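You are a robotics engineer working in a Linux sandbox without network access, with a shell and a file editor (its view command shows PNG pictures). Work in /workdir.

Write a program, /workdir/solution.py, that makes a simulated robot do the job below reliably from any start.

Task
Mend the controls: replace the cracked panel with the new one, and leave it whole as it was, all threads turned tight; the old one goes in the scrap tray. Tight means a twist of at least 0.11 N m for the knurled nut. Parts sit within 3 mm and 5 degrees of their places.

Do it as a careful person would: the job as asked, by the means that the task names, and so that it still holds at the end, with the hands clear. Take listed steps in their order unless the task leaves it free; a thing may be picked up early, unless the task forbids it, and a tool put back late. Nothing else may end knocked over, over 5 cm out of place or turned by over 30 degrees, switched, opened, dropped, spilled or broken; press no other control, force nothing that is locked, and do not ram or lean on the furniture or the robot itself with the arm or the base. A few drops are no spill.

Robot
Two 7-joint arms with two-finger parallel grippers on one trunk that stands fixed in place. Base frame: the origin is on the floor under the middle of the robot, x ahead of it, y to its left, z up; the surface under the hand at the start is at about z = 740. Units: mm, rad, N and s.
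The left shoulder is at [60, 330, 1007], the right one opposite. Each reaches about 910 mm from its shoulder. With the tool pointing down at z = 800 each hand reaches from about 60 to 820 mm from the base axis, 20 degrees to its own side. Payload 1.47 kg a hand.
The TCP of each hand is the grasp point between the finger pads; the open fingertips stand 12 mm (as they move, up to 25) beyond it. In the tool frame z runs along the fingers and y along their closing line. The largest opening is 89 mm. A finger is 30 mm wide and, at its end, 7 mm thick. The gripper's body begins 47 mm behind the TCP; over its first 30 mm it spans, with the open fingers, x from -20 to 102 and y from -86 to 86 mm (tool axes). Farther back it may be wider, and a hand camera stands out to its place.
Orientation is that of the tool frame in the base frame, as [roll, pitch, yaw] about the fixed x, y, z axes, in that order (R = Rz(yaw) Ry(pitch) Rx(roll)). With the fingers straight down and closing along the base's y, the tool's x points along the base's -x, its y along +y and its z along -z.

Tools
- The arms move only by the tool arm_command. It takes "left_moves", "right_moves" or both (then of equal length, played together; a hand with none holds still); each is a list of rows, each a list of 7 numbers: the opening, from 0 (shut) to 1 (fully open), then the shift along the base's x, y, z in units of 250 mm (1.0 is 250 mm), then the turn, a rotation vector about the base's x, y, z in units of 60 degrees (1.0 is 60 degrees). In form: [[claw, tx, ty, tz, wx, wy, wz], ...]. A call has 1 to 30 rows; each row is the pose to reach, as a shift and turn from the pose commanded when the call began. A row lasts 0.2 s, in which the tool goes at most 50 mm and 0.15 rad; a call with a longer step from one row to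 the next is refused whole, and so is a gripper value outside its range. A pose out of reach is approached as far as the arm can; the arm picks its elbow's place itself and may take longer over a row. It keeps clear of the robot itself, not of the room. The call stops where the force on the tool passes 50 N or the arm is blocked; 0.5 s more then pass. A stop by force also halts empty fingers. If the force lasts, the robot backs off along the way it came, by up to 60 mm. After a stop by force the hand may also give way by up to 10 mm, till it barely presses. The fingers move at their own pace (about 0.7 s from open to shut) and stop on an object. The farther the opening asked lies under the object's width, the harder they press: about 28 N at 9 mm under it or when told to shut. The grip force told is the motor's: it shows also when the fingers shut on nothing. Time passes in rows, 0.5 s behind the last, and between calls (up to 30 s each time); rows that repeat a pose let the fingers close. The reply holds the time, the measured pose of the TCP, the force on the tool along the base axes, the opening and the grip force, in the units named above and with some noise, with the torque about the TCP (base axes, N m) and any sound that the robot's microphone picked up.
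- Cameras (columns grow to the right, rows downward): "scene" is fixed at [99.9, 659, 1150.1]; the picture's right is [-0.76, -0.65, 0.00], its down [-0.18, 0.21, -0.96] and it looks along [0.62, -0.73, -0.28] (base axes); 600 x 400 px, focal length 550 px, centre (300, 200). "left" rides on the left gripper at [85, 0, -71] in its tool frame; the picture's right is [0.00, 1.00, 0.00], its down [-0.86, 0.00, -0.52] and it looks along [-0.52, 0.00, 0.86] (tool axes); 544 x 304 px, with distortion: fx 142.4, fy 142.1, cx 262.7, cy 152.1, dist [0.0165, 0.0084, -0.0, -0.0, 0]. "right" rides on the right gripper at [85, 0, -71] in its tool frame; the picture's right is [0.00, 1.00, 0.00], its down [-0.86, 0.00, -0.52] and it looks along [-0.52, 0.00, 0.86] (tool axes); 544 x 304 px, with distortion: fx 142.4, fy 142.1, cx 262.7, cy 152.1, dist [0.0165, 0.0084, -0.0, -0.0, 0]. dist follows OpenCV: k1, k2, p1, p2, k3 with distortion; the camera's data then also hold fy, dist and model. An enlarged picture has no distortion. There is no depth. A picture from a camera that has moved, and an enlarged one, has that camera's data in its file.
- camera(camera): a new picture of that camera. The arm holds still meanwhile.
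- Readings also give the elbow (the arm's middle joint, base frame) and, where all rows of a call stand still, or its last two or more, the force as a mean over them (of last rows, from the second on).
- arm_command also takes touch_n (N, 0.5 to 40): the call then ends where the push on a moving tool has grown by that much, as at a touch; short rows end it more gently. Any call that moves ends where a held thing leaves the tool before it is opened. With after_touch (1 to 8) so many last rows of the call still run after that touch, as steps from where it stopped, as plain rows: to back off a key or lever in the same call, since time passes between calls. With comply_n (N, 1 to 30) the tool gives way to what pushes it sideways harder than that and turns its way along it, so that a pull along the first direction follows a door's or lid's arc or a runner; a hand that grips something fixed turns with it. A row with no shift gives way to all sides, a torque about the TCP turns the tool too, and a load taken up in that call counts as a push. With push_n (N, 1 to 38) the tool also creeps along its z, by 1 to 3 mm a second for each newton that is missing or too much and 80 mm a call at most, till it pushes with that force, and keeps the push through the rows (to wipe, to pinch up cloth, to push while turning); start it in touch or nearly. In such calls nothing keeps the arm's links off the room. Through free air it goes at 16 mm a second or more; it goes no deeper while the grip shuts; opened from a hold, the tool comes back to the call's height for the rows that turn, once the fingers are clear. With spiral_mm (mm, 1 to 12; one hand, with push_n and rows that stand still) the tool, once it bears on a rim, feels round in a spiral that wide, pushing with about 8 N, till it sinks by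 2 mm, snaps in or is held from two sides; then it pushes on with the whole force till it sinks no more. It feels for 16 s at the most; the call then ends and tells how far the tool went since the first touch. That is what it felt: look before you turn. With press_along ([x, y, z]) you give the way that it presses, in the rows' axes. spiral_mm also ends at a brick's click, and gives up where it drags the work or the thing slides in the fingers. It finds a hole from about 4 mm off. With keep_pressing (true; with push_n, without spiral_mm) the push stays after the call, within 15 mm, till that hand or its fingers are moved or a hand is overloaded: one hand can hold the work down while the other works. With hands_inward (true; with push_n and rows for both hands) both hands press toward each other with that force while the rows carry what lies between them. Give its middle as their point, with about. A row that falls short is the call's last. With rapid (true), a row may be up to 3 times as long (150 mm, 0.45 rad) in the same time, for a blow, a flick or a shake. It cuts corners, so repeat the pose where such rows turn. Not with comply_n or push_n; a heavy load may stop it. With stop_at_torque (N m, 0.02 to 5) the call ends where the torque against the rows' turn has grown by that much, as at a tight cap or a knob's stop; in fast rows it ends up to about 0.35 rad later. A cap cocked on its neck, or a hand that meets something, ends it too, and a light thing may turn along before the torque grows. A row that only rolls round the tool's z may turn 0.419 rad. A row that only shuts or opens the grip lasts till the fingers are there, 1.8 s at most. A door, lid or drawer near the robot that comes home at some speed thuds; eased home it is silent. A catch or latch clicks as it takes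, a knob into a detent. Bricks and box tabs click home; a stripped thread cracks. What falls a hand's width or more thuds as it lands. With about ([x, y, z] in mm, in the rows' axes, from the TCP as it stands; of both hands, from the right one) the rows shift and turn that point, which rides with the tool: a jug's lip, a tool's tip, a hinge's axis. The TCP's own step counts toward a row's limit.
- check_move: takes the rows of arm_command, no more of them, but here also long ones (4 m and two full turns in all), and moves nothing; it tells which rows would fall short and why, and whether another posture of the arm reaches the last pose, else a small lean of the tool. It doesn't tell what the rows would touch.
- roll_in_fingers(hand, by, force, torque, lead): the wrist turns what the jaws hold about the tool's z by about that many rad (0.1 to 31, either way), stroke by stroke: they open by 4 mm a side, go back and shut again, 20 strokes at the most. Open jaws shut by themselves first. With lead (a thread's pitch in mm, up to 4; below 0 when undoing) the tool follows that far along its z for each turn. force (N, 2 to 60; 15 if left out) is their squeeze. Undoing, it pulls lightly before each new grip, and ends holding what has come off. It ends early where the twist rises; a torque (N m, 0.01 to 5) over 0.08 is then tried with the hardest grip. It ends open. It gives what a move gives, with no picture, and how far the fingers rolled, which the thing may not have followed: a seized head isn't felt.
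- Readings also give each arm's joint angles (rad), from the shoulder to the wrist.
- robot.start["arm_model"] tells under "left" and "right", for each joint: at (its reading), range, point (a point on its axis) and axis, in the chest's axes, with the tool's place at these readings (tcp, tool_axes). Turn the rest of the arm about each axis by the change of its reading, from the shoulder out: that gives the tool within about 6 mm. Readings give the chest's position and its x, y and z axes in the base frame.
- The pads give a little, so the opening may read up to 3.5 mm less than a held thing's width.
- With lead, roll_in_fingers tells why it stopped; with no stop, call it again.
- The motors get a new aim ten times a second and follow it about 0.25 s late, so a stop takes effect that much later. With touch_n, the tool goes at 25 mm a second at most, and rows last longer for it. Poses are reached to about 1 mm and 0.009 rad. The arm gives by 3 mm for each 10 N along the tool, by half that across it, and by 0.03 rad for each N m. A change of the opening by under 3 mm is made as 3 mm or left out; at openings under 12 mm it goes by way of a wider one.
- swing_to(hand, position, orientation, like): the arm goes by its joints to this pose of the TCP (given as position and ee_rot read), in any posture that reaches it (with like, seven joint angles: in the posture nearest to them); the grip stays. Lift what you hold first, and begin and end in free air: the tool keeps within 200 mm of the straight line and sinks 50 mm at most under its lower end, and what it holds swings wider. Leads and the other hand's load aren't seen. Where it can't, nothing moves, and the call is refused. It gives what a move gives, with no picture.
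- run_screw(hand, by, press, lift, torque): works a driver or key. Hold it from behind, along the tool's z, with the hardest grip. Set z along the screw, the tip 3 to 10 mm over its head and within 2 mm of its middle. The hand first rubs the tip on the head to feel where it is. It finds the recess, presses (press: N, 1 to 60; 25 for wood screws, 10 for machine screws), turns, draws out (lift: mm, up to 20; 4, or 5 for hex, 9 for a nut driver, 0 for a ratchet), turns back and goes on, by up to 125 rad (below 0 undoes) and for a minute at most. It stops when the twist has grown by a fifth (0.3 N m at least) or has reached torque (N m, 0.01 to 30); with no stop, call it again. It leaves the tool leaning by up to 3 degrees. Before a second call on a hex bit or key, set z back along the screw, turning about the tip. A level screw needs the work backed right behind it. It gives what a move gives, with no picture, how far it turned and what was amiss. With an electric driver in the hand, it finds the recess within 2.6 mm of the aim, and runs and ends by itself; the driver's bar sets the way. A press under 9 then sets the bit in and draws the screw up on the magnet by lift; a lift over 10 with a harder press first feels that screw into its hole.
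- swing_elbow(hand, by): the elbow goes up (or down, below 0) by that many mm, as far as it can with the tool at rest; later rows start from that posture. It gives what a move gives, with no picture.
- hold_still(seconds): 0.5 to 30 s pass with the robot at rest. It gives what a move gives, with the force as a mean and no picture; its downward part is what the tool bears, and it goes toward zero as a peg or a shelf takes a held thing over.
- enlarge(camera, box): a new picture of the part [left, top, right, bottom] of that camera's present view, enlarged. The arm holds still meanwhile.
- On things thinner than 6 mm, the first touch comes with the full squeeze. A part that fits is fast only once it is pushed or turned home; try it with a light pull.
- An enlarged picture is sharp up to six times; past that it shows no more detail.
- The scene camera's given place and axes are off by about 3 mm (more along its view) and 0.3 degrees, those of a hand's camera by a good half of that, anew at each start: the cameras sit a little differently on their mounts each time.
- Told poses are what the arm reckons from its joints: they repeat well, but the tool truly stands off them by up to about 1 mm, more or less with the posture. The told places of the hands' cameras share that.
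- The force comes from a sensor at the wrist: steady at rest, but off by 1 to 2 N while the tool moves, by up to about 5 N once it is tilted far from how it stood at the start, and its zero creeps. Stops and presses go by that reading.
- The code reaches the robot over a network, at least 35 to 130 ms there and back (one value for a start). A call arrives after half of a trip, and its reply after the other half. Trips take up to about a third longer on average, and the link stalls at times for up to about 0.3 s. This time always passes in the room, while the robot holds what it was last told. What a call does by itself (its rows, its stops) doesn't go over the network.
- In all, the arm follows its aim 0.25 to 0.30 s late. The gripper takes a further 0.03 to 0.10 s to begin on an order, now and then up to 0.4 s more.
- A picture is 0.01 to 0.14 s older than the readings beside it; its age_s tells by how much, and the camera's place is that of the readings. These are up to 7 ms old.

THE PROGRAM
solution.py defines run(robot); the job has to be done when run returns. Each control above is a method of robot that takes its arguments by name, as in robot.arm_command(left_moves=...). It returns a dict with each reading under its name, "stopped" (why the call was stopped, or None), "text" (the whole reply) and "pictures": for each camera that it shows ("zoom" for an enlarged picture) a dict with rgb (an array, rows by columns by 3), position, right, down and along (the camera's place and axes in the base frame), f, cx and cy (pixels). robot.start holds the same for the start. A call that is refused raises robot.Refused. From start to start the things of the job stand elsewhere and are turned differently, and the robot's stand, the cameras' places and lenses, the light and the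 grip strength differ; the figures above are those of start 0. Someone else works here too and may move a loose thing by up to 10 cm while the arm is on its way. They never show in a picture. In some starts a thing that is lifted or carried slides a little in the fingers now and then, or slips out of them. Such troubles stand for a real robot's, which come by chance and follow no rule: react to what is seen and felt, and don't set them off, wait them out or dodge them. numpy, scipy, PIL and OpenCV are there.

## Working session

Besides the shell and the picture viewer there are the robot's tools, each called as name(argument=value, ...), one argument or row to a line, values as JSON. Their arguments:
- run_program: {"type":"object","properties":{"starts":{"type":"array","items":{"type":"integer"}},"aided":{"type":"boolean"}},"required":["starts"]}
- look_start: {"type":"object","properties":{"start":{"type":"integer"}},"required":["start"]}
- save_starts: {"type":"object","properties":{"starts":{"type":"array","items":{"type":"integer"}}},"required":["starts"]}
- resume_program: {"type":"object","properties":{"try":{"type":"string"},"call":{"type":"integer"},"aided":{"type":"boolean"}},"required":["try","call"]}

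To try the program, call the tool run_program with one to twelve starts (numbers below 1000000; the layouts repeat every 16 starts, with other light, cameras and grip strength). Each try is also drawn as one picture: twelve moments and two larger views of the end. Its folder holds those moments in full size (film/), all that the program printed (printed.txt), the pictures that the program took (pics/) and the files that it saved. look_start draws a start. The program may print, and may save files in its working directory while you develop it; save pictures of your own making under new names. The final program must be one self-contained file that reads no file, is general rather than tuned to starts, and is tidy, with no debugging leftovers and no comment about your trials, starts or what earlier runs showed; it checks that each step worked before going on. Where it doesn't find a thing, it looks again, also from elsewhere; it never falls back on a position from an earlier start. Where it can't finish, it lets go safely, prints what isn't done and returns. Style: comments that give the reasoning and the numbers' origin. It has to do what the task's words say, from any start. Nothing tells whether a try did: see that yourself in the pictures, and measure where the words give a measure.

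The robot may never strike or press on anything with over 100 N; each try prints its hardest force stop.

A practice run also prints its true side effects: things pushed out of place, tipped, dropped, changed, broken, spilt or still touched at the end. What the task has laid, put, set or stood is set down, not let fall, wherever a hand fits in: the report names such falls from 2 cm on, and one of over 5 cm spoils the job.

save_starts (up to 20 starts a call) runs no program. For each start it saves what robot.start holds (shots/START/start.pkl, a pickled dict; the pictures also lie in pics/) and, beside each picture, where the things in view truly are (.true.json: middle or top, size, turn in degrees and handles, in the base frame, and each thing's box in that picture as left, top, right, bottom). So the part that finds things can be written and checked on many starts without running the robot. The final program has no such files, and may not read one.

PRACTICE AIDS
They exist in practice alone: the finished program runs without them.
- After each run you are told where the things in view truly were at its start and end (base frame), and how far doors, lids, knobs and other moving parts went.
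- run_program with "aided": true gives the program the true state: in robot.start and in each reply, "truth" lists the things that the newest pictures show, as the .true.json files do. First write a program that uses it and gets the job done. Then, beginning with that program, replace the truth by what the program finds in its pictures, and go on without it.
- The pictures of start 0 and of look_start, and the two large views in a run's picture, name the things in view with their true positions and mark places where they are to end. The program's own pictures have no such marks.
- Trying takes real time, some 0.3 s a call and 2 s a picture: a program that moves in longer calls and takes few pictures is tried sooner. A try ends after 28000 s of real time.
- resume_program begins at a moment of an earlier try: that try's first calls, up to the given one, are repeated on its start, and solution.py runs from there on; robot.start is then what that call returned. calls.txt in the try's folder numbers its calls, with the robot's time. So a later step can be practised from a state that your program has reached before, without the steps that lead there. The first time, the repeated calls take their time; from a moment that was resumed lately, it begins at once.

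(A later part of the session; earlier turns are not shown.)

```bash
cd /workdir && cat src/e_hands.py && cat src/a_head.py && cat src/z_dev.py && cat build.py && cat ed.py
```

```text
# ---- Taking things up and setting them down -----------------------------------
class Hands(Scene):
    def retire(self, arm):
        """Wait at the arm's own side, out of the other's way and pictures."""
        place = np.array([300.0, 480.0 * arm.sign, 1050.0])
        if apart(arm.position, place) > 20:
            arm.move(at(arm.position, max(arm.position[2], self.bench + 200)), within=10)
            arm.move(place, arm.yaw_for(place, 1.6), within=10)

    def rise(self, arm):
        if arm.position[2] < self.overhead(arm.position)[2] - 5:
            arm.move(self.overhead(arm.position))

    def release(self, arm):
        """Open by enough to leave whatever lies between the jaws, and go straight up."""
        if arm.position[2] < self.overhead(arm.position)[2] - 5:
            arm.set_gap(arm.gap + 12)
            self.rise(arm)

    def clear_hands(self):
        """From any state to empty hands in free air, with the right one out of the way."""
        for arm in (self.right, self.left):
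            if arm.load is None:
                self.release(arm)
            elif (arm is self.left and arm.load in self.caps + self.nuts
                  and arm.spare_reach(arm.position, self.work_yaw()) > 0):
                self.park(arm.load)
            else:
                self.lay_aside(arm)
        self.retire(self.right)

    def approach(self, arm, place, yaw, lean, gap):
        """Come over a place, with the other hand out of the way; a steep lean comes last."""
        self.retire(self.left if arm is self.right else self.right)
        arm.move(self.overhead(place), yaw, lean if abs(lean) < 0.3 else 0.0, within=1.5)
        arm.set_gap(gap)
        arm.move(self.overhead(place), yaw, lean, within=1.5)

    def take(self, arm, part, place, yaw, lean=0.0, width=None, lift=18, **options):
        """Come down around a thing, shut the jaws and draw it slowly upward."""
        part.parked = False
        part.failed_grips.append((place, yaw))
        self.approach(arm, place, yaw, lean, (width or part.kind.width) + JAW_ROOM)
        if arm.feel_down(place[2] + 8, 5.0, 5.0) or arm.feel_down(place[2] + 1, 4.0, 2.0):
            raise Mishap(f"the fingers met something on their way to the {part.kind.name}")
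        arm.move(place, within=0.5)
        arm.grasp(part, **options)
        part.failed_grips = []
        arm.shift(lift, 2.0, **options)

    def set_down(self, arm, z, force=2.0):
        """Lower the load to where the TCP is due at that height, and let go once it bears."""
        # It may have slid in the fingers, so the touch can come early or late.
        arm.feel_down(z + 12, 6.0, 5.0)
        if not arm.feel_down(z - 8, force):
            raise Mishap(f"the {arm.load.kind.name} finds nothing to rest on")
        note("set down", arm.load.kind.name, arm.position[2] - z)
        self.release(arm)

    # ---- Small parts
    def carry(self, place):
        """Bring the held part over a place, keeping low: if it slips, it won't bounce far."""
        arm = self.left
        obstacles = self.obstacles(arm.load)
        way = np.linspace(arm.position, place, min(int(apart(arm.position, place) / 10) + 2, 30))
        # The part's foot goes 5 mm over all that is within the pads' 30 mm, and slopes down
        # from there; a part that has strayed unseen is 25 mm high at the most.
        beyond = np.maximum(np.linalg.norm(way[:, None, :2] - obstacles[:, :2], axis=2) - 30, 0.0)
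        way[:, 2] = np.maximum((obstacles[:, 2] - 1.5 * beyond).max(1), self.bench + 25) + 5 + KNOB.grip
        arm.move(way[0])
        arm.move(way[0], self.work_yaw())
        arm.follow(way)

    def park(self, part):
        """Stand the held part on the bench in front of its post."""
        arm, grip = self.left, UP * part.kind.grip
        spot = self.free_spot(arm, part, self.post(part.post) + 135 * self.front(), 52,
                              lambda spot: [(spot + grip, self.work_yaw())])
        self.carry(spot)
        self.set_down(arm, (spot + grip)[2])
        part.centre = at(part.centre, self.bench + part.kind.height / 2)
        if not self.stands(part):
            raise Mishap(f"the {part.kind.name} does not stand where it was put")

    def grips(self, arm, part):
        """The ways to take a loose part from above as it lies, each with a cost: best is
        the plainest one that leaves the fingers room and has not failed before."""
        kind, obstacles = part.kind, self.obstacles(part)
        height = NUT.grip - kind.width / 2 if part.lying() else kind.grip - kind.height / 2
        for turn in np.radians(np.arange(-180, 180, 15)):
            yaw = turn + (bearing(part.axis) if part.lying() else self.work_yaw())
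            askew = turn * part.lying()
            width = kind.width * abs(np.cos(askew)) + kind.height * abs(np.sin(askew))
            # Next to a wall, the part goes between the pads' edges instead of their middles.
            # Far off, the hand leans and takes it between the pads' lower corners.
            for offset, lean in ((0, 0), (6, 0), (-6, 0), (11, 0), (-11, 0), (9, -0.29), (-9, 0.29)):
                tips = part.centre + UP * (height - SHUT_TIP + PAD_HALF_WIDTH * abs(lean)) + heading(yaw) * offset
                place = tips - SHUT_TIP * tool_axes(yaw, lean)[:, 2]
                if arm.spare_reach(place, yaw, lean) > 0:
                    failed = sum(apart(place, other) < 4 and abs(np.sin(yaw - tried)) < 0.2
                                 for other, tried in part.failed_grips)
                    crowded = self.crowding(obstacles, width + JAW_ROOM, place, yaw, lean)
                    awkward = (abs(offset) / 2 + 4 * abs(np.sin(askew)) + 4 * abs(np.sin(2 * askew))
                               + abs(wrap(yaw - self.work_yaw())) + 600 * abs(lean))
                    yield 100 * failed + 10 * crowded + awkward, (place, yaw, lean, width)

    def pick(self, part):
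        """Take a loose part with the left hand; beyond its reach, the right one helps."""
        grips = [(cost + 150 * (arm is self.right), arm, grip)
                 for arm in (self.left, self.right) for cost, grip in self.grips(arm, part)]
        if not grips:
            raise Unfinished(f"the {part.kind.name} lies out of reach")
        _, arm, grip = min(grips, key=lambda choice: choice[0])
        note("pick", part.kind.name, arm.side, _, (grip[0] - part.centre)[:2], np.degrees(wrap(grip[1])), grip[2:])
        self.take(arm, part, *grip)
        if arm is self.right or arm.lean:
            raise Mishap(f"the {part.kind.name} must first be laid within reach")

    def turn_over(self, part):
        """Bring a fallen part one step nearer to standing.

        The hand takes it leaning 58 degrees toward its top and lets it go leaning 32
        the other way, as far as the camera clears the bench.  That needs room and a
        top that points sideways, so the part is first laid down that way.
        """
        arm, kind, centre = self.left, part.kind, part.centre
        side = self.direction + np.pi * (np.sin(self.direction) < 0)
        taking, leaving = np.radians(58), np.radians(-32)
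        height = kind.width / 2 if part.lying() else kind.height / 2

        def pose(spot, yaw, lean):
            """A pad's corner is 1 mm over the bench, and the part's centre 2.5 mm inside its end."""
            tips = 1.0 + PAD_HALF_WIDTH * np.sin(abs(lean))
            along = (height - 1.0 - PAD_HALF_WIDTH * np.sin(taking) - 2.5 * np.cos(taking)) / np.sin(taking)
            axes = tool_axes(yaw, lean)
            ends = at(spot - along * axes[:, 0] + 2.5 * axes[:, 2], self.bench + tips)
            return ends - SHUT_TIP * axes[:, 2], yaw, lean

        spot = self.free_spot(arm, part, self.middle + 170 * self.front(), 60,
                              lambda spot: [pose(spot, side, taking), pose(spot, side, leaving),
                                            (spot + UP * kind.grip, side + np.pi)])
        yaw = bearing(part.axis) if part.lying() else side
        if kind is NUT and np.cos(yaw - side) < 0:
            yaw += np.pi
        if apart(centre, spot) > 30 or abs(wrap(yaw - side)) > 0.45:
            self.pick(part)
            yaw = arm.easy_yaw(spot, arm.yaw + side - yaw) if part.lying() else self.work_yaw()
            self.carry(spot)
            arm.move(arm.position, yaw)
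            self.set_down(arm, self.bench + NUT.grip)
        else:
            self.take(arm, part, *pose(centre, yaw, taking))
            place, _, _ = pose(centre, yaw, leaving)
            arm.move(place + UP * 25, yaw, leaving)
            self.set_down(arm, place[2])
            arm.move(self.overhead(centre), yaw)
            part.centre = centre

    def fetch(self, part):
        """Take up a loose part, wherever and however it has come to lie."""
        # A knob on its head needs three calls of turn_over; the rest is for parts that roll.
        for _ in range(8):
            if not (part.parked and self.stands(part)):
                self.search(part)
            if part.axis[2] > 0.5:
                self.pick(part)
                return
            self.turn_over(part)
        raise Mishap(f"the {part.kind.name} does not stay upright")

    # ---- Panels
    @staticmethod
    def panel_pose(centre, axis, grip):
        """TCP, yaw and lean for holding a panel there, with the pads' lowest corner
        1 mm over its underside.  A grip is (station, lean, end toward the camera)."""
        station, lean, end = grip
        yaw = bearing(axis * end)
        clear = 1.0 + PAD_HALF_WIDTH * (np.sin(abs(lean)) + abs(axis[2]))
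        tips = centre + axis * station + UP * (clear - PANEL_H / 2)
        return tips - tool_axes(yaw, lean)[:, 2] * tip_length(PANEL_W), yaw, lean

    def plan_grip(self, arm, panel, *goals):
        """The cost of the least awkward grip with which the arm reaches a panel where it
        lies and at the goal, a centre and an axis; and that grip."""
        obstacles = np.zeros((0, 3)) if panel.fitted else self.obstacles(panel)
        plans = [(np.inf, None)]
        for grip in product((0, 15, -15, 30, -30, 40, -40), np.radians([0, 5, -5, 10, -10, 15, -15]), (1, -1)):
            poses = [self.panel_pose(centre + UP * lift, axis, grip)
                     for centre, axis in ((panel.centre, panel.axis), *goals) for lift in (0, 80)]
            if min(arm.spare_reach(*pose) for pose in poses) > 0:
                crowded = self.crowding(obstacles, PANEL_W + JAW_ROOM, *poses[0])
                plans.append((30 * np.log1p(crowded) + abs(grip[0]) / 4 + abs(np.degrees(grip[1])), grip))
        return min(plans, key=lambda plan: plan[0])

    def take_panel(self, arm, panel, goals):
        """Lift a panel with a grip that serves at one of the goals, and return both.  If
        there is none, or only a poor one, either hand first lays the panel elsewhere."""
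        plans = [(rank * 20, *self.plan_grip(arm, panel, goal), arm, goal) for rank, goal in enumerate(goals)]
        plans += [(120, *self.plan_grip(helper, panel), helper, None) for helper in (self.left, self.right)]
        _, _, grip, arm, goal = min(plans, key=lambda plan: plan[0] + plan[1])
        if grip is None:
            raise Unfinished(f"the {panel.kind.name} lies out of reach")
        note("grip", grip, arm.side, [round(plan[0] + plan[1], 0) for plan in plans])
        pose = self.panel_pose(panel.centre, panel.axis, grip)
        if not panel.fitted and any(apart(pose[0], place) < 45 for place, _ in panel.failed_grips):
            self.draw_out(arm, panel, *pose)
            raise Mishap(f"the {panel.kind.name} first had to be slid into the open")
        # Giving way sideways keeps the guitar from being dragged by its posts.
        self.take(arm, panel, *pose, lift=34, comply_n=2)
        if goal is None or arm.gap < PANEL_W - 5:
            raise Mishap(f"the {panel.kind.name} must first be laid flat and within reach")
        self.rise(arm)
        return grip, goal

    def draw_out(self, arm, panel, place, yaw, lean):
        """Where the fingers find no room beside a fallen panel, press them on it and slide it away."""
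        obstacles = self.obstacles(panel) - panel.centre
        obstacles = obstacles[obstacles[:, 2] > -2]

        def beside(shift, length, width):
            along, across = (abs((obstacles - shift) @ way) for way in (panel.axis, np.cross(UP, panel.axis)))
            return ((along < length / 2) & (across < width / 2)).sum()

        # Least in its way, then most room for the fingers, then nearest to the open bench.
        way = min(grid(15, 3)[1:], key=lambda way: 5 * sum(beside(way * share, 150, 38) for share in (0.5, 1.0))
                  + beside(way, 60, 80) + apart(panel.centre + way, self.staging()) / 10)
        panel.failed_grips = []
        self.approach(arm, place, yaw, lean, 0.0)
        if arm.feel_down(place[2] - 5, 3.0, 3.0):
            arm.command([(way * share, np.zeros(3)) for share in np.clip(np.arange(-3, 16) / 15, 0, 1)],
                        push_n=6, press_along=[0, 0, -1])
            note("drawn", way, arm.force, arm.stopped[:60])

    def lay_aside(self, arm):
        """Lay the load on the bench where both hands reach it and a panel has room."""
        load = arm.load
        spot = self.free_spot(arm, load, self.staging(), PANEL_L / 2 + 12,
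                              lambda spot: [(spot + UP * 25, arm.easy_yaw(spot, arm.yaw), arm.lean)])
        load.axis = heading(arm.easy_yaw(spot, arm.yaw))
        place, yaw, lean = self.panel_pose(spot + UP * PANEL_H / 2, load.axis, (0, arm.lean, 1))
        if arm.gap > load.kind.width - 20:
            self.lower_panel(arm, place, yaw, lean)
            return
        # The jaws turn a leaning panel upright.  It then hangs up to 30 mm deeper and
        # comes down on its edge, and one finger tips it over.
        arm.move(self.overhead(arm.position) + UP * 30)
        arm.move(self.overhead(place) + UP * 30, yaw, lean)
        arm.feel_down(place[2], 4.0, 4.0)
        arm.set_gap(70)
        arm.follow(np.linspace(arm.position, arm.position + 50 * heading(yaw + np.pi / 2), 12))
        self.release(arm)

    def lower_panel(self, arm, place, yaw, lean):
        self.rise(arm)
        arm.move(self.overhead(place), yaw, lean)
        # A panel that hangs askew swings level in the pads under about 3 N.
        self.set_down(arm, place[2], force=5.0)
"""Replace the guitar's cracked control panel.

The work follows the leaflet backwards and then forwards: pull off the two knobs
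and the switch tip, undo the three nuts, lay the cracked panel in the scrap tray,
lower the new panel over the posts, turn the nuts tight, and press the knobs and
the tip on till they click.  Loose parts wait on the bench meanwhile.

The left hand does the looking and the fine work; the right one, which is nearer
to the tray, takes the cracked panel away.  Every step checks its result and can
start over from whatever state a slip or a moved part has left behind.

Units: mm, N, N m, rad.
"""
from collections import namedtuple
from functools import partial
from itertools import product

import cv2
import numpy as np
from scipy.ndimage import binary_fill_holes
from scipy.optimize import least_squares
from scipy.spatial import cKDTree
from scipy.spatial.transform import Rotation

# ---- The things, as measured in close pictures and by touch -------------------
BENCH_Z = 740.0                       # as told; replaced by the height that is felt
BODY_H = 40.0                         # the guitar's top over the bench
PANEL_L, PANEL_W, PANEL_H = 160.0, 42.0, 8.0
HOLES = np.array([-54.0, 6.0, 56.0])  # from a panel's middle: knob, knob, switch
HOLE_R = 4.5
TRAY_L, TRAY_W, TRAY_H, TRAY_FLOOR = 210.0, 95.0, 25.0, 4.0
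# Heights over the guitar's top.  A cap that is home has its foot at the thread's top.
THREAD_TOP, SHAFT_TOP = 16.0, 28.0
SHAFT_R, THREAD_R = [2.95, 2.95, 2.2], 3.9
PITCH = 1.25
KNOB_DISC_R = 7.53                    # a knob bears a bright disc on its black top

# `grip` is the TCP's height over a held thing's foot: the fingertips end 2.6 mm
# short of a cap's foot and 1 mm short of the others'.  `sure` is the share of its
# outline that must show as edges: halfway between the thing and its look-alikes.
Kind = namedtuple("Kind", "name width height grip sure")
KNOB = Kind("knob", 22.8, 18.0, 28.0, 0.48)
TIP = Kind("switch tip", 12.4, 21.0, 28.0, 0.48)
NUT = Kind("nut", 16.2, 6.0, 26.4, 0.32)
OLD_PANEL = Kind("cracked panel", PANEL_W, PANEL_H, 24.8, 0.42)
NEW_PANEL = Kind("new panel", PANEL_W, PANEL_H, 24.8, 0.42)
CAPS = [KNOB, KNOB, TIP]

# ---- The robot ----------------------------------------------------------------
FULL_GAP = 88.8
PAD_HALF_WIDTH = 15.0
JAW_ROOM = 11.0                       # by how much the jaws open wider than what they take
# The fingers swing on links: how far the tips stand beyond the TCP at each opening.
TIP_GAPS = [0.0, 12.0, 23.0, 30.0, 42.0, 60.0, 88.8]
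TIP_LENGTHS = [24.3, 25.3, 25.4, 25.0, 23.8, 21.2, 12.4]
SHUT_TIP = 25.4                       # that length with the jaws shut on a small part
# From the arm model: the wrist lies 247 behind the TCP and 76 off the tool's axis,
# and at most 649 from the shoulder; a nearly straight elbow tracks badly.
WRIST_BACK, WRIST_SIDE, WRIST_REACH = 247.0, 76.0, 630.0
CAMERA_SIDE = 85.0
# The last joint's windings at which the camera looks away from the robot, and toward it.
OUTWARD, INWARD = 0.65, 3.75
UP = np.array([0.0, 0.0, 1.0])


class Mishap(Exception):
    """A step went wrong in a way that another try may mend."""


class Unfinished(Exception):
    """The job cannot go on."""


class Part:
    """A thing to be handled, and what is known of its whereabouts."""

    def __init__(self, kind, post=None, fitted=True):
        self.kind, self.post = kind, post
        self.fitted = fitted      # it is in its place on the guitar
        self.parked = False       # it was left standing on the bench
        self.centre = None        # where it was last seen or held
        self.axis = UP            # toward its top; on a panel, toward the switch's hole
        self.failed_grips = []    # places and yaws tried since it was last held

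    def lying(self):
        return abs(self.axis[2]) < 0.5


def tip_length(gap):
    return float(np.interp(gap, TIP_GAPS, TIP_LENGTHS))


def heading(angle):
    return np.array([np.cos(angle), np.sin(angle), 0.0])


def bearing(vector):
    return float(np.arctan2(vector[1], vector[0]))


def unit(vector):
    return vector / np.linalg.norm(vector)


def wrap(angle):
    return (angle + np.pi) % (2 * np.pi) - np.pi


def at(point, z):
    return np.array([point[0], point[1], z], float)


def apart(a, b):
    """Distance as seen from above."""
    return float(np.hypot(a[0] - b[0], a[1] - b[1]))


def grid(pitch, count):
    """Level offsets, up to `count` steps each way, the nearest first."""
    steps = range(-count, count + 1)
    return sorted((pitch * np.array([x, y, 0.0]) for x in steps for y in steps), key=np.linalg.norm)


def tool_axes(yaw, lean=0.0):
    """Fingers down.  heading(yaw) points away from the hand's camera, the jaws
    close across it, and a lean takes the wrist that way."""
    return Rotation.from_euler("yz", [lean, yaw]).as_matrix() @ np.diag([-1.0, 1.0, -1.0])


# ======== DEV ONLY ========
import pickle, traceback, time, base64
np.set_printoptions(precision=2, suppress=True, linewidth=220)
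LOG, TXT, DEV = [], [], {"n": 0, "truth": [], "clock": 0}
def fmt(v):
    if isinstance(v, (list, tuple)): return "[" + " ".join(fmt(x) for x in v) + "]"
    if isinstance(v, float): return f"{v:.3f}" if abs(v) < 1 else f"{v:.2f}"
    return str(v)
def note(tag, *a, **k):
    TXT.append(f"#{DEV['n']} ** {tag} " + " ".join(fmt(x) for x in a))
    LOG.append(dict(note=tag, n=DEV["n"], a=a, k=k))
class Spy:
    def __init__(s, robot):
        s.robot, s.start, s.Refused = robot, robot.start, robot.Refused
    def __getattr__(s, name):
        def call(**k):
            r = getattr(s.robot, name)(**k)
            DEV["n"] += 1; DEV["clock"] = r.get("clock")
            if "truth" in r: DEV["truth"] = r["truth"]
            side = k.get("hand") or k.get("camera") or ("left" if "left_moves" in k else "right")
            if name in ("camera", "enlarge"):
                TXT.append(f"#{DEV['n']} {name} {k}")
                LOG.append(dict(call=name, n=DEV["n"], side=side, opts=k, reply={a: b for a, b in r.items() if a not in ("pictures", "text")}))
                return r
            rows = k.get(side + "_moves")
            opts = {a: b for a, b in k.items() if not a.endswith("_moves") and a not in ("hand", "camera")}
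            extra = [l for l in r["text"].split("\n") if not l.startswith(("left_", "right_", "left joints", "right joints", "chest", "clock", "stopped", "truth")) and name not in ("camera", "enlarge")]
            R = Rotation.from_euler("xyz", r[side + "_ee_rot"]).as_matrix()
            TXT.append(f"#{DEV['n']} {r.get('clock')} {name[:4]} {side[0]} {len(rows) if rows else ''} {np.array(rows[-1][1:4]) * 250 if rows else ''} {opts or ''} p={np.array(r[side + '_position'])} yaw={np.degrees(wrap(bearing(R[:, 1]) - np.pi / 2)):.1f} t={(R[:2, 2] * 1000).round()} f={np.array(r[side + '_force'])} gap={r[side + '_finger_gap']} {(r['stopped'] or '')[:130]} {str(extra)[:260] if extra else ''}")
            LOG.append(dict(call=name, n=DEV["n"], side=side, opts=opts, reply={a: b for a, b in r.items() if a not in ("pictures", "text")}))
            return r
        return call
def things(name):
    return [t for t in DEV["truth"] if name in t["name"] and "centre" in t]
def dev_off(name, point):
    T = things(name.split()[-1] if "panel" not in name else name)
    if not T: return "notruth"
    t = min(T, key=lambda t: np.linalg.norm(np.array(t["centre"]) - point))
    return f"off{(point - np.array(t['centre'])).round(1)} tilt{t['tilt']} yaw{t['yaw']:.0f}"
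def snapshot(job):
    keep = lambda o: {k: v for k, v in o.__dict__.items() if k not in ("robot", "left", "right")}
    return pickle.dumps(plain((keep(job), keep(job.left), keep(job.right))))
KINDS = {k.name: k for k in (KNOB, TIP, NUT, OLD_PANEL, NEW_PANEL)}
def plain(o):
    if isinstance(o, Kind): return ("__kind", o.name)
    if isinstance(o, Part): return ("__part", plain(o.__dict__))
    if isinstance(o, dict): return {plain(k): plain(v) for k, v in o.items()}
    if type(o) in (list, tuple): return type(o)(plain(x) for x in o)
    return o
def rich(o):
    if type(o) is tuple and len(o) == 2 and isinstance(o[0], str) and o[0] == "__kind": return KINDS[o[1]]
    if type(o) is tuple and len(o) == 2 and isinstance(o[0], str) and o[0] == "__part":
        v = Part.__new__(Part); v.__dict__.update(rich(o[1])); return v
    if isinstance(o, dict): return {rich(k): rich(v) for k, v in o.items()}
    if type(o) in (list, tuple): return type(o)(rich(x) for x in o)
    return o
_print = print
def print(*a):
    note("SAY", *a)
def run(robot):
    spy = Spy(robot); snaps = {}; number = -1
    try:
        if RESUME:
            first, DEV["n"], blob = RESUME
            job = Job.__new__(Job); job.left, job.right = Arm.__new__(Arm), Arm.__new__(Arm)
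            for o, d in zip((job, job.left, job.right), rich(pickle.loads(base64.b64decode(blob)))): o.__dict__.update(d)
            job.left.robot = job.right.robot = spy
        else:
            first, job = 0, Job(spy)
        DEV["job"] = job
        for number, (name, step) in enumerate(job.steps()):
            if number < first: continue
            TXT.append(f"#{DEV['n']} ==== {number} {name}"); snaps[number] = (DEV["n"], snapshot(job))
            if number == STOP: break
            job.persist(step)
            open("log.txt", "w").write("\n".join(TXT))
        _print("DEV done", number, DEV["n"], sum("SAY" in l for l in TXT), "mishaps")
    except Exception as e:
        TXT.append(traceback.format_exc()); _print("DEV FAIL", number, DEV["n"], repr(e)[:200])
        try:
            spy.camera(camera="left"); spy.camera(camera="scene")
        except Exception: pass
    open("log.txt", "w").write("\n".join(TXT))
    pickle.dump(dict(log=plain(LOG), snaps=snaps), open("log.pkl", "wb"))
import sys,glob,pickle,base64,re
# build.py final | dev [stop=STEP] [resume=RUN:STEP]
src=''.join(open(f).read() for f in sorted(glob.glob('src/[a-y]*_*.py')))
opt=dict(a.split('=',1) for a in sys.argv[2:])
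if sys.argv[1]=='final':
    src=''.join(l for l in src.splitlines(True) if not l.lstrip().startswith('note('))
else:
    res=None
    if 'resume' in opt:
        run,step=opt['resume'].split(':'); step=int(step)
        n,blob=pickle.load(open(glob.glob(f'runs/{run}/**/log.pkl',recursive=True)[0],'rb'))['snaps'][step]
        res=(step,n,base64.b64encode(blob).decode()); print('resume call',n)
    src+=open('src/z_dev.py').read()+f'\nSTOP={int(opt.get("stop",99))!r}\nRESUME={res!r}\n'
    if 'extra' in opt: src+=open(opt['extra']).read()
open('solution.py','w').write(src); compile(src,'s','exec'); print(len(src.splitlines()),'lines')
def sub(f,a,b,n=1):
    f='src/'+f; s=open(f).read(); assert s.count(a)>=1,(f,a); assert n==0 or s.count(a)==n,(f,a,s.count(a)); open(f,'w').write(s.replace(a,b))
def between(f,a,b,new):
    """replace from the start of a up to the start of b (or the end)"""
    f='src/'+f; s=open(f).read(); assert s.count(a)==1,(f,a,s.count(a)); i=s.index(a); j=s.index(b,i+1) if b else len(s); open(f,'w').write(s[:i]+new+s[j:])
```

```bash
cd /workdir; ls runs | tail -30; ls; cat t_snap.py
```

```text
032_start142
032_start143
032_start145
032_start146
033_start2000
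033_start2001
033_start2002
033_start2003
033_start2004
033_start2005
033_start2006
033_start2007
033_start2008
033_start2009
033_start2010
033_start2011
034_start2012
034_start2013
034_start2014
034_start2015
034_start2016
034_start2017
034_start2018
034_start2019
034_start2020
034_start2021
034_start2022
034_start2023
035_start2019
036_start2019
build.py
chk.py
devlib.py
dist.py
ed.py
exp.py
lastp.py
lg.py
lgd.py
lgp.py
lgq.py
mont.py
old
ov.py
pics
rolls.py
runs
shots
solution.py
src
start0
t1.py
t10.py
t2.py
t3.py
t4.py
t5.py
t6.py
t7.py
t8.py
t9.py
t_col.py
t_ex.py
t_pan.py
t_pan2.py
t_snap.py
t_sv.py
t_tq.py
t_tray.py
t_yaw.py
tmp
tr.py
v1.py
vis0.py
x_drop.py
x_drop2.py
x_lean.py
x_pdrop.py
x_settle.py
import sys,glob,pickle,numpy as np,collections
keys=collections.Counter()
for d in sorted(glob.glob('runs/0[12]*')):
    try: L=pickle.load(open(d+'/log.pkl','rb'))
    except Exception: continue
    log=L['log']; S=L['snaps']
    for e in log:
        if 'reply' in e:
            for k,v in e['reply'].items():
                if 'heard' in k or 'sound' in k: keys[(k,str(v))]+=1
    if 13 not in S or int(d[5:8])<18: continue
    print(d[5:])
    for s in (12,13,14):
        if s not in S: continue
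        n0=S[s][0]; n1=S[s+1][0] if s+1 in S else 1e9; out=[]
        for e in log:
            if 'reply' not in e or not n0<e['n']<=n1: continue
            r=e['reply']
            if 'left_position' not in r: continue
            P=np.array(r['left_position'])
            if ('push_n' in e['opts'] or 'heard' in r or (r['left_finger_gap']<1 and 'touch_n' in e['opts'])) and P[2]>800:
                T=[t for t in r.get('truth',[]) if ('knob' in t['name'] or 'tip' in t['name']) and 'centre' in t and np.linalg.norm((t['centre']-P)[:2])<10]
                out.append(f"{'P%d'%e['opts']['push_n'] if 'push_n' in e['opts'] else 'T'} z{P[2]:.1f} f{r['left_force'][2]:.0f} c{T[0]['centre'][2] if T else 0:.0f} {r.get('heard','')}")
        print('   ',' | '.join(out))
print(keys)
```

```bash
cd /workdir && cat src/d_scene.py
```

```text
# ---- What is known of the bench, and the looking that keeps it true -----------
class Scene:
    def __init__(self, robot):
        self.left, self.right = Arm(robot, "left"), Arm(robot, "right")
        self.bench = BENCH_Z
        self.middle, self.direction = None, None    # of the panel's seat on the guitar's top
        self.tray = None                            # the middle of its floor, and its direction
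        self.caps = [Part(kind, post) for post, kind in enumerate(CAPS)]
        self.nuts = [Part(NUT, post) for post in range(3)]
        self.old_panel, self.new_panel = Part(OLD_PANEL), Part(NEW_PANEL, fitted=False)
        self.body = self.rim = np.zeros((0, 3))     # points on the guitar's top, and on the tray's rim
        self.spots, self.room = None, None          # points on the bench, and the room around each

    def post(self, index, height=0.0):
        return self.middle + heading(self.direction) * HOLES[index] + UP * height

    def seat(self):
        """Centre and axis of a panel that is in its place."""
        return self.middle + UP * PANEL_H / 2, heading(self.direction)

    def front(self):
        """The way from the row of posts to the free part of the bench."""
        across = heading(self.direction + np.pi / 2)
        return across * np.sign(across @ (self.left.shoulder - self.middle))

    def staging(self):
        """The open bench between the guitar and the right arm."""
        return self.middle + 180 * self.front() - 180 * heading(self.direction)

    def overhead(self, point):
        """The TCP's place for travelling: a held part clears the fitted caps by 12."""
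        return at(point, self.bench + 117.0)

    def work_yaw(self):
        """Jaws closing along the row of posts, with the last joint well inside its range."""
        yaws = (self.direction + np.pi / 2, self.direction - np.pi / 2)
        return min(yaws, key=lambda yaw: abs(self.left.winding(self.middle, yaw) - np.pi))

    # ---- Room for the hand
    def others(self, part):
        """The centres of the other small parts, on their posts or loose."""
        return [self.post(other.post, 11 if other.kind is NUT else 25) if other.fitted else other.centre
                for other in self.caps + self.nuts if other is not part]

    def obstacles(self, part):
        """Points on top of all that is known to stand around, but that part."""
        points = [self.body, self.rim]
        points += [centre + circle(11.0, 10.0, count=8)[:, :3] for centre in self.others(part)]
        points += [[self.post(index, height) for index in range(3) for height in (THREAD_TOP, SHAFT_TOP)]]
        panels = [self.seat()] + [(panel.centre, panel.axis) for panel in (self.old_panel, self.new_panel)
                                  if panel is not part and panel.centre is not None]
        points += [centre + axis * station + circle(PANEL_W / 2, PANEL_H / 2, count=12)[:, :3]
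                   for centre, axis in panels for station in range(-60, 61, 20)]
        return np.concatenate(points)

    @staticmethod
    def crowding(obstacles, gap, position, yaw, lean=0.0):
        """How many obstacle points lie in the hand, which is taken as three boxes
        with a margin: the pads, their links, and the body with the camera."""
        x, y, z = ((obstacles - position) @ tool_axes(yaw, lean)).T
        pads = (abs(x) < 19) & (abs(y) < gap / 2 + 11) & (z < 24.5)
        links = (abs(x) < 21) & (abs(y) < gap / 2 + 35) & (z < -12)
        body = (x > -30) & (x < 108) & (abs(y) < 65) & (z < -42)
        return int((pads | links | body).sum())

    def free_spot(self, arm, part, near, room, poses):
        """The bare place nearest to `near` that leaves that hand free in its poses(place)."""
        obstacles = self.obstacles(part)
        spots = self.spots[np.minimum(self.room, cKDTree(obstacles[:, :2]).query(self.spots[:, :2])[0]) > room]
        for spot in sorted((at(spot, self.bench) for spot in spots), key=lambda spot: apart(spot, near)):
            if all(arm.spare_reach(*pose) > 30 and not self.crowding(obstacles, 40, *pose) for pose in poses(spot)):
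                return spot
        raise Unfinished("there is no free place on the bench")

    # ---- Viewpoints
    def hover(self, point, height, winding=OUTWARD):
        """Bring the open left hand over a point, or as near as it reaches."""
        arm = self.left
        arm.set_gap(FULL_GAP)
        arm.raise_elbow()
        place = np.array([max(point[0], 220.0), point[1], self.bench + height])    # clear of the trunk
        yaw = arm.yaw_for(place, winding)
        lean = -0.35 if winding == OUTWARD and arm.spare_reach(place, yaw) < 0 else 0.0
        while arm.spare_reach(place, yaw, lean) < 0 and apart(place, arm.shoulder) > 300:
            place = place + 10 * heading(bearing(arm.shoulder - place))
        arm.move(place, yaw, lean, within=5, short=100)

    def overviews(self, point):
        """Wide pictures from over a point, and then from around it."""
        for offset in ((0, 0, 0), (-90, 110, 0), (-90, -110, 0), (-170, 0, 0)):
            self.hover(point + offset, 260)
            yield self.left.look()

    def three_views(self, points, margin):
        """Enlarged pictures from three sides, each about 35 degrees off the upright."""
        middle = np.mean(points, axis=0)
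        yaw = self.left.yaw_for(middle, OUTWARD)
        views = []
        for turn in np.radians([-60, 0, 60]):
            self.hover(middle + CAMERA_SIDE * heading(yaw) - 150 * heading(yaw + turn), 150)
            views.append(self.left.look_at(points, margin))
        return views

    # ---- The guitar
    def survey(self):
        """Find the controls roughly, and the bare bench in front of them."""
        ahead = np.array([540.0, 30.0, 0.0])    # the middle of what both hands reach
        for view in self.overviews(ahead):
            plan = Plan(view, at(ahead, self.bench + BODY_H + PANEL_H), 450, 2.0)
            controls = find_controls(plan)
            if controls:
                break
        else:
            raise Unfinished("the cracked panel is not to be seen")
        self.middle, self.direction = at(controls[0], self.bench + BODY_H), controls[1]
        free = at(self.middle + 170 * self.front(), self.bench)
        self.hover(free, 260)
        plan = Plan(self.left.look(), free, 350, 5.0)
        self.spots, self.room = plan.points.reshape(-1, 3), plan.room().ravel()

    def map_guitar(self):
        """With the camera over the guitar its walls are hidden, so the teal patch and the
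        seat, which reaches its edge, make its true outline; glare cuts gaps of up to 50 mm.
        What is not teal within that stands about a panel's height on it."""
        self.hover(self.middle, 240, INWARD)
        top = Plan(self.left.look(), self.middle, 400, 4.0)
        seat = cKDTree(np.linspace(self.post(0), self.post(2))).query(top.points)[0] < PANEL_W / 2 + 4
        outline = binary_fill_holes(top.closed(top.teal | seat, 50))
        self.body = (top.points + UP * PANEL_H * ~top.teal[..., None])[outline]

    def calibrate(self):
        """The camera sits about 2 mm and 0.2 degrees off its told place, too much for
        the posts: fit its mount to the knobs' bright discs, seen from six sides."""
        arm = self.left
        top_z = self.bench + BODY_H + THREAD_TOP + KNOB.height
        tops = [at(self.post(index), top_z) for index in (0, 1)]
        seen = []
        for winding, height in ((OUTWARD, 180), (OUTWARD, 110), (2.2, 110), (INWARD, 180), (INWARD, 110), (5.3, 110)):
            self.hover(np.mean(tops, axis=0), height, winding)
            view = arm.look_at(tops, 22)
            for index in (0, 1):
                disc = match(view, circle(KNOB_DISC_R, 0.0, +1), tops[index], level(11))
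                if disc.score > 0.5:
                    tops[index] = disc.place
                    seen.append((view.picture, index, view.project(disc.place)))
        if len(seen) < 9:
            raise Mishap("the knobs are not seen from enough sides")

        def misfit(unknown):
            """Each term in units of its likely error."""
            places = unknown[6:].reshape(2, 3)
            views = [(View(picture, unknown[:6]), places[index], uv) for picture, index, uv in seen]
            off = [(view.project(place) - uv) * view.pixel_size(place) / 0.15 for view, place, uv in views]
            return np.r_[np.ravel(off), unknown[:3] / 1.7, unknown[3:6] / 0.003, (places[:, 2] - top_z) / 0.3]

        fit = least_squares(misfit, np.r_[arm.mount, tops[0], tops[1]],
                            x_scale=np.r_[np.ones(3), np.full(3, 0.002), np.ones(6)])
        note("calibrated", fit.x[:6], len(seen), fit.cost, self.bench)
        # With 26 terms for 12 unknowns, a sound fit costs about 7.
        if fit.cost > 40:
            raise Mishap("the views of the knobs do not agree")
        arm.mount = fit.x[:6]
        first, second = fit.x[6:].reshape(2, 3)
        self.direction = bearing(second - first)
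        self.middle = at((first + second) / 2 - heading(self.direction) * HOLES[:2].mean(), self.bench + BODY_H)

    def locate_posts(self, index):
        """Measure the seat anew from over that post, as the guitar creeps under the work.
        A wide search only tells where to look closely."""
        arm, known = self.left, (self.middle, self.direction)
        cap_on, nut_on = ([part.fitted for part in parts] for parts in (self.caps, self.nuts))
        for span, back in ((4, 0), (12, 20), (4, 20), (32, -20), (4, -20)):
            arm.move(self.overhead(self.post(index) + back * self.front()) + UP * (8 + abs(back)), self.work_yaw())
            if back:
                arm.set_gap(FULL_GAP)    # or the fingers hide the outer posts
            view = arm.look_at([self.post(i, height) for i in range(3) for height in (8, 30)], 10 + span)
            fit = find_posts(view, self.middle, self.direction, cap_on, nut_on, span)
            note("posts", (fit.place - self.middle)[:2], fit.turned, fit.score, cap_on=cap_on, nut_on=nut_on, middle=self.middle, direction=self.direction)
            self.middle, self.direction = fit.place, self.direction + fit.turned
            if span == 4:
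                # A true fit scores over 0.35, a false one under 0.2.
                if fit.score > 0.28:
                    return view
                self.middle, self.direction = known
        raise Mishap("the posts are not to be seen")

    def nut_height(self, nut):
        """How far a nut on its post stands over the panel."""
        view = self.locate_posts(nut.post)
        seat = self.post(nut.post, PANEL_H + NUT.height / 2)
        outline = part_outline(NUT, seat - view.eye)
        fit = match(view, outline, seat + UP * 4, [UP * 6, heading(self.direction) * 0.5])
        note("nut height", fit.place[2] - seat[2], fit.score, seat=seat)
        if fit.score < 0.15:
            nut.fitted, nut.centre = False, seat
            raise Mishap("the nut is not on its post")
        return fit.place[2] - seat[2]

    # ---- The tray and the panels
    def locate_tray(self):
        # The red patch ends where the tray's rounded rim is widest, 3 mm under its top.
        around = self.tray[0] if self.tray else self.middle - 150 * heading(self.direction)
        around = at(around, self.bench + TRAY_H - 3)
        for view in self.overviews(around):
            plan = Plan(view, around, 400, 2.0)
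            for bar in plan.bars(plan.red, 12, TRAY_L, TRAY_W, 45):
                # The camera looks outward: it stands back, or the near end is cut off.
                self.hover(bar.middle + 90 * heading(bearing(self.left.shoulder - bar.middle)), 200)
                ends = [bar.middle + heading(bar.direction) * station for station in (-60, 60)]
                plan = Plan(self.left.look_at(ends, 80), bar.middle, 160, 1.0)
                for close in plan.bars(plan.red, 12, TRAY_L, TRAY_W, 45):
                    self.tray = at(close.middle, self.bench + TRAY_FLOOR), close.direction
                    sides = [heading(close.direction + turn) * (size / 2 - 2)
                             for turn, size in zip(np.arange(4) * np.pi / 2, (TRAY_L, TRAY_W) * 2)]
                    self.rim = np.concatenate([close.middle + UP * 3 + np.linspace(side - other, side + other, 40)
                                               for side, other in zip(sides, sides[1:] + sides[:1])])
                    note("tray", self.tray[0], np.degrees(close.direction), close.misfit, dev_off("scrap tray", self.tray[0]))
                    return
        raise Unfinished("the scrap tray is not to be seen")

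    def locate_panel(self, panel):
        """Measure a loose panel's place, height and slope."""
        # Halfway between lying on the bench and lying on the guitar.
        last = self.middle - 130 * heading(self.direction) if panel.centre is None else panel.centre
        last = at(last, self.bench + 28)
        for view, reach in zip(self.overviews(last), (220, 220, 350, 350)):
            bar = find_panel(view, panel.kind, last, reach)
            note("bar", panel.kind.name, bar and (bar.middle, np.degrees(bar.direction), bar.misfit))
            if bar is None:
                continue
            # How long it looks tells roughly how high it lies: on the shafts at the highest.
            sight = bar.middle - view.eye
            z = np.clip(view.eye[2] + sight[2] * PANEL_L / bar.length, self.bench + 8, self.bench + 75)
            middle = view.eye + sight * (z - view.eye[2]) / sight[2]
            views = self.three_views([middle + heading(bar.direction) * station for station in (-60, 60)], 58)
            rows = [row for row in (find_marks(view, panel.kind, middle, bar.direction) for view in views) if row]
            if len(rows) > 1 and self.read_marks(panel, rows, last):
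                return
        raise Mishap(f"the {panel.kind.name} is not to be seen")

    def read_marks(self, panel, rows, last):
        """Whether the ends and holes in these views make a panel; if so, its pose is now known."""
        pairs = [sorted(fits, key=lambda fit: -fit.score)[:2] for fits in zip(*rows)]
        ends, holes = np.split(np.array([crossing(pair) for pair in pairs]), [2])
        centre, span = ends.mean(0), ends[1] - ends[0]
        if apart(holes[0], holes[1]) < apart(holes[1], holes[2]):
            holes = holes[::-1]
        axis = unit(holes[2] - holes[0])
        tops = holes - HOLES[:, None] * axis
        note("holes", tops.mean(0), axis, np.ptp(tops, axis=0).max(), min(pair[1].score for pair in pairs[2:]), dev_off(panel.kind.name, tops.mean(0) - UP * 4), "ends", np.linalg.norm(span), dev_off(panel.kind.name, centre))
        if np.linalg.norm(centre - self.seat()[0]) < 9 and abs(np.sin(bearing(span) - self.direction)) < 0.07:
            # On the posts its holes are filled, but then its place is known.
            self.locate_posts(1)
            panel.fitted, (panel.centre, panel.axis) = True, self.seat()
        elif np.ptp(tops, axis=0).max() < 3.5 and min(pair[1].score for pair in pairs[2:]) > 0.3:
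            # Holes score over 0.6 in a panel that lies flat, and under 0.2 in one that leans.
            panel.centre, panel.axis = tops.mean(0) - UP * PANEL_H / 2, axis
        elif abs(np.linalg.norm(span) - PANEL_L) < 16 and apart(centre, last) < 150:
            # Of a leaning panel mostly the upper part is seen.
            panel.centre, panel.axis = at(centre, max(centre[2] - 8, self.bench + PANEL_H / 2)), unit(span)
        else:
            return False
        return True

    # ---- Small loose parts
    def stands(self, part):
        """Whether a parked part is where it was left; if so, its centre is now exact."""
        arm, kind = self.left, part.kind
        arm.move(self.overhead(part.centre), self.work_yaw())
        view = arm.look_at([part.centre], 25)
        fit = match(view, part_outline(kind, part.centre - view.eye), part.centre, level(13))
        note("stands", kind.name, (fit.place - part.centre)[:2], fit.score, dev_off(kind.name, fit.place))
        part.parked = fit.score > kind.sure
        if part.parked:
            part.centre, part.axis = fit.place, UP
        return part.parked

    def examine(self, part, sighting):
        """Whether the part lies on that line of sight; if so, its centre and axis are now
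        known.  Of three views the worst is left out: something may stand in the way."""
        kind, guess = part.kind, sighting.place
        sight = unit(guess - sighting.view.eye)
        views = self.three_views([guess - 15 * sight, guess + 15 * sight], 25)
        _, fits = find_loose(views, kind, guess, [22 * sight, *level(1.5)], postures(kind), coarse=True)
        axis, fits = find_loose(views, kind, crossing(fits[:2]), level(1.5), postures(kind, 72))
        centre, score = crossing(fits[:2]), (fits[0].score + fits[1].score) / 2
        note("examine", kind.name, guess, centre, axis, score, dev_off(kind.name, centre), [fit.score for fit in fits], sighting.score, sight=sight)
        if score < kind.sure or min(np.linalg.norm(centre - other) for other in self.others(part)) < 9:
            return False
        part.centre, part.axis = centre, axis
        return True

    def grounds(self, point, reach):
        """How high over the bench a part lies within that reach: on it, on the guitar, or either."""
        distances = cKDTree(self.body[:, :2]).query((point + np.array(grid(reach, 1)))[:, :2])[0]
        return {BODY_H + 12 if distance < 3 else 8 for distance in distances}

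    def search(self, part):
        """Look for a part that has fallen or was moved, tile by tile in ever wider rings
        around its last place, and then once more from the opposite side."""
        self.map_guitar()
        for winding in (OUTWARD, INWARD):
            ruled_out = self.others(part)
            for tile in (at(part.centre + offset, self.bench) for offset in grid(96, 3)):
                # The leaflet stands behind the guitar, and the trunk at the origin.
                if (self.middle - tile) @ self.front() > 130 or tile[0] < 220:
                    continue
                cells = [tile + [x, y, 0] for x in (-36, -12, 12, 36) for y in (-36, -12, 12, 36)]
                cells = [cell + UP * height for cell in cells for height in self.grounds(cell, 12)]
                self.hover(tile, 170, winding)
                view = self.left.look_at(cells, 26)
                found = sightings(view, part.kind, cells)
                note("tile", part.kind.name, tile[:2], [(round(f.score, 2), f.place.round()) for f in found[:3]], len(found), tile=tile)
                for fit in found:
                    rests = round(fit.place[2] - self.bench) in self.grounds(fit.place, 6)
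                    unknown = all(view.miss(fit.place, other) > 8 for other in ruled_out)
                    if fit.score > 0.75 * part.kind.sure and rests and unknown:
                        if self.examine(part, fit):
                            return
                        ruled_out.append(fit.place)
        raise Unfinished(f"the {part.kind.name} is not to be found")
```

```bash
cd /workdir && ls runs/036_start2019 runs/035_start2019; cat runs/036_start2019/printed.txt | cut -c1-220; echo; cat runs/035_start2019/printed.txt | cut -c1-220; tail -70 runs/034_start2019/calls.txt | cut -c1-200
```

```text
runs/035_start2019:
calls.txt
film
film.png
pics
printed.txt
solution.py

runs/036_start2019:
calls.txt
film
film.png
printed.txt
solution.py
press 839.3 [576.7 153.  837.7] [ 0.9 -0.5 27. ] snap
f0 2.5 shut [ 1.5 -2.3  4.5] 824.4:-0.8 824.3:-0.8 824.3:1.0 824.3:1.3 824.3:2.7 824.3:2.8 824.3:4.3 824.3:4.4 824.3:5.7 824.3:5.3 824.3:6.9 824.4:8.4 824.4:12.8 826.1:13.6 826.1:13.4 826.9:13.6
f0 2.6 shut [1.1 1.7 3. ] 823.9:-0.1 823.9:0.1 823.9:0.1 823.9:3.1 823.9:3.2 824.0:6.3 824.0:6.3 825.4:6.2 825.4:6.2 825.8:6.4 826.4:7.1 826.9:7.1 827.3:7.2 831.0:2.6 831.2:2.6 834.7:-1.3pop
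press 846.7 [569.7 201.9 832.4] [-0.7 -1.  26.9] None
f0 2.3 shut [ 1.4 -0.3  2.5] 824.3:-0.2 824.3:2.4 824.3:3.2 824.3:5.8 824.3:6.1 824.4:8.8 824.5:8.9 825.8:8.2 825.8:8.1 825.8:8.1 826.7:11.3 826.7:11.2 828.3:11.0 828.6:11.5 828.6:11.4 829.8:11.2
f0 2.3 shut [1.3 1.7 2.7] 823.7:-0.2 823.7:-0.2 823.7:1.4 823.7:1.5 823.7:2.9 823.7:3.2 823.8:4.3 823.8:4.5 823.8:5.7 823.8:5.7 823.8:5.7 823.9:6.6 825.6:11.8 825.8:14.0 826.9:13.7 826.9:13.7

[([576.0, 153.0, 806.0], 0, [797.0, 815.0]), ([584.0, 93.0, 805.0], 0, [796.0, 814.0])]
823.8:2.6 824.7:2.6 825.9:2.4 825.9:2.4 826.8:2.6 826.8:2.5 827.9:2.4 828.9:2.5 828.8:2.4
[([576.0, 153.0, 806.0], 0, [797.0, 815.0]), ([584.0, 93.0, 805.0], 0, [796.0, 814.0])]
823.9:0.5 823.9:-0.5 823.9:-3.2 823.9:-3.6 823.9:-6.2 823.9:-6.5 824.0:-8.2 825.0:-8.6 825.1:-8.5
446 1846.7 s arm_command
447 1848.0 s arm_command
448 1853.2 s arm_command
449 1854.5 s arm_command
450 1856.1 s arm_command
451 1856.2 s enlarge
452 1858.3 s arm_command
453 1858.3 s enlarge
454 1860.0 s arm_command
455 1864.0 s arm_command
456 1865.3 s arm_command
457 1866.7 s arm_command
458 1868.1 s arm_command
459 1870.5 s arm_command
460 1871.9 s arm_command
461 1875.4 s arm_command
462 1875.5 s enlarge
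463 1876.9 s arm_command
464 1878.3 s arm_command
465 1879.6 s arm_command
466 1881.0 s arm_command
467 1884.9 s arm_command
468 1887.4 s arm_command
469 1889.2 s arm_command
470 1890.6 s arm_command
471 1892.0 s arm_command
472 1893.6 s arm_command
473 1898.4 s arm_command
474 1899.8 s arm_command
475 1901.3 s arm_command
476 1901.4 s enlarge
477 1903.6 s arm_command
478 1903.7 s enlarge
479 1905.1 s arm_command
480 1909.1 s arm_command
481 1910.5 s arm_command
482 1911.8 s arm_command
483 1913.2 s arm_command
484 1914.6 s arm_command
485 1916.0 s arm_command
486 1917.3 s arm_command
487 1918.8 s arm_command
488 1920.2 s arm_command
489 1921.7 s arm_command
490 1924.1 s arm_command
491 1925.5 s arm_command
492 1929.1 s arm_command
493 1929.1 s enlarge
494 1930.5 s arm_command
495 1931.9 s arm_command
496 1933.3 s arm_command
497 1934.6 s arm_command
498 1936.0 s arm_command
499 1937.4 s arm_command
500 1938.8 s arm_command
501 1940.5 s arm_command
502 1943.1 s arm_command
503 1945.7 s arm_command
504 1947.8 s arm_command
505 1949.2 s arm_command
506 1950.6 s arm_command
507 1952.2 s arm_command
508 1953.5 s arm_command
509 1958.0 s arm_command
510 1959.4 s arm_command
511 1961.1 s arm_command
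512 1962.7 s arm_command
513 1962.8 s enlarge
514 1964.5 s arm_command
515 1968.1 s arm_command
```

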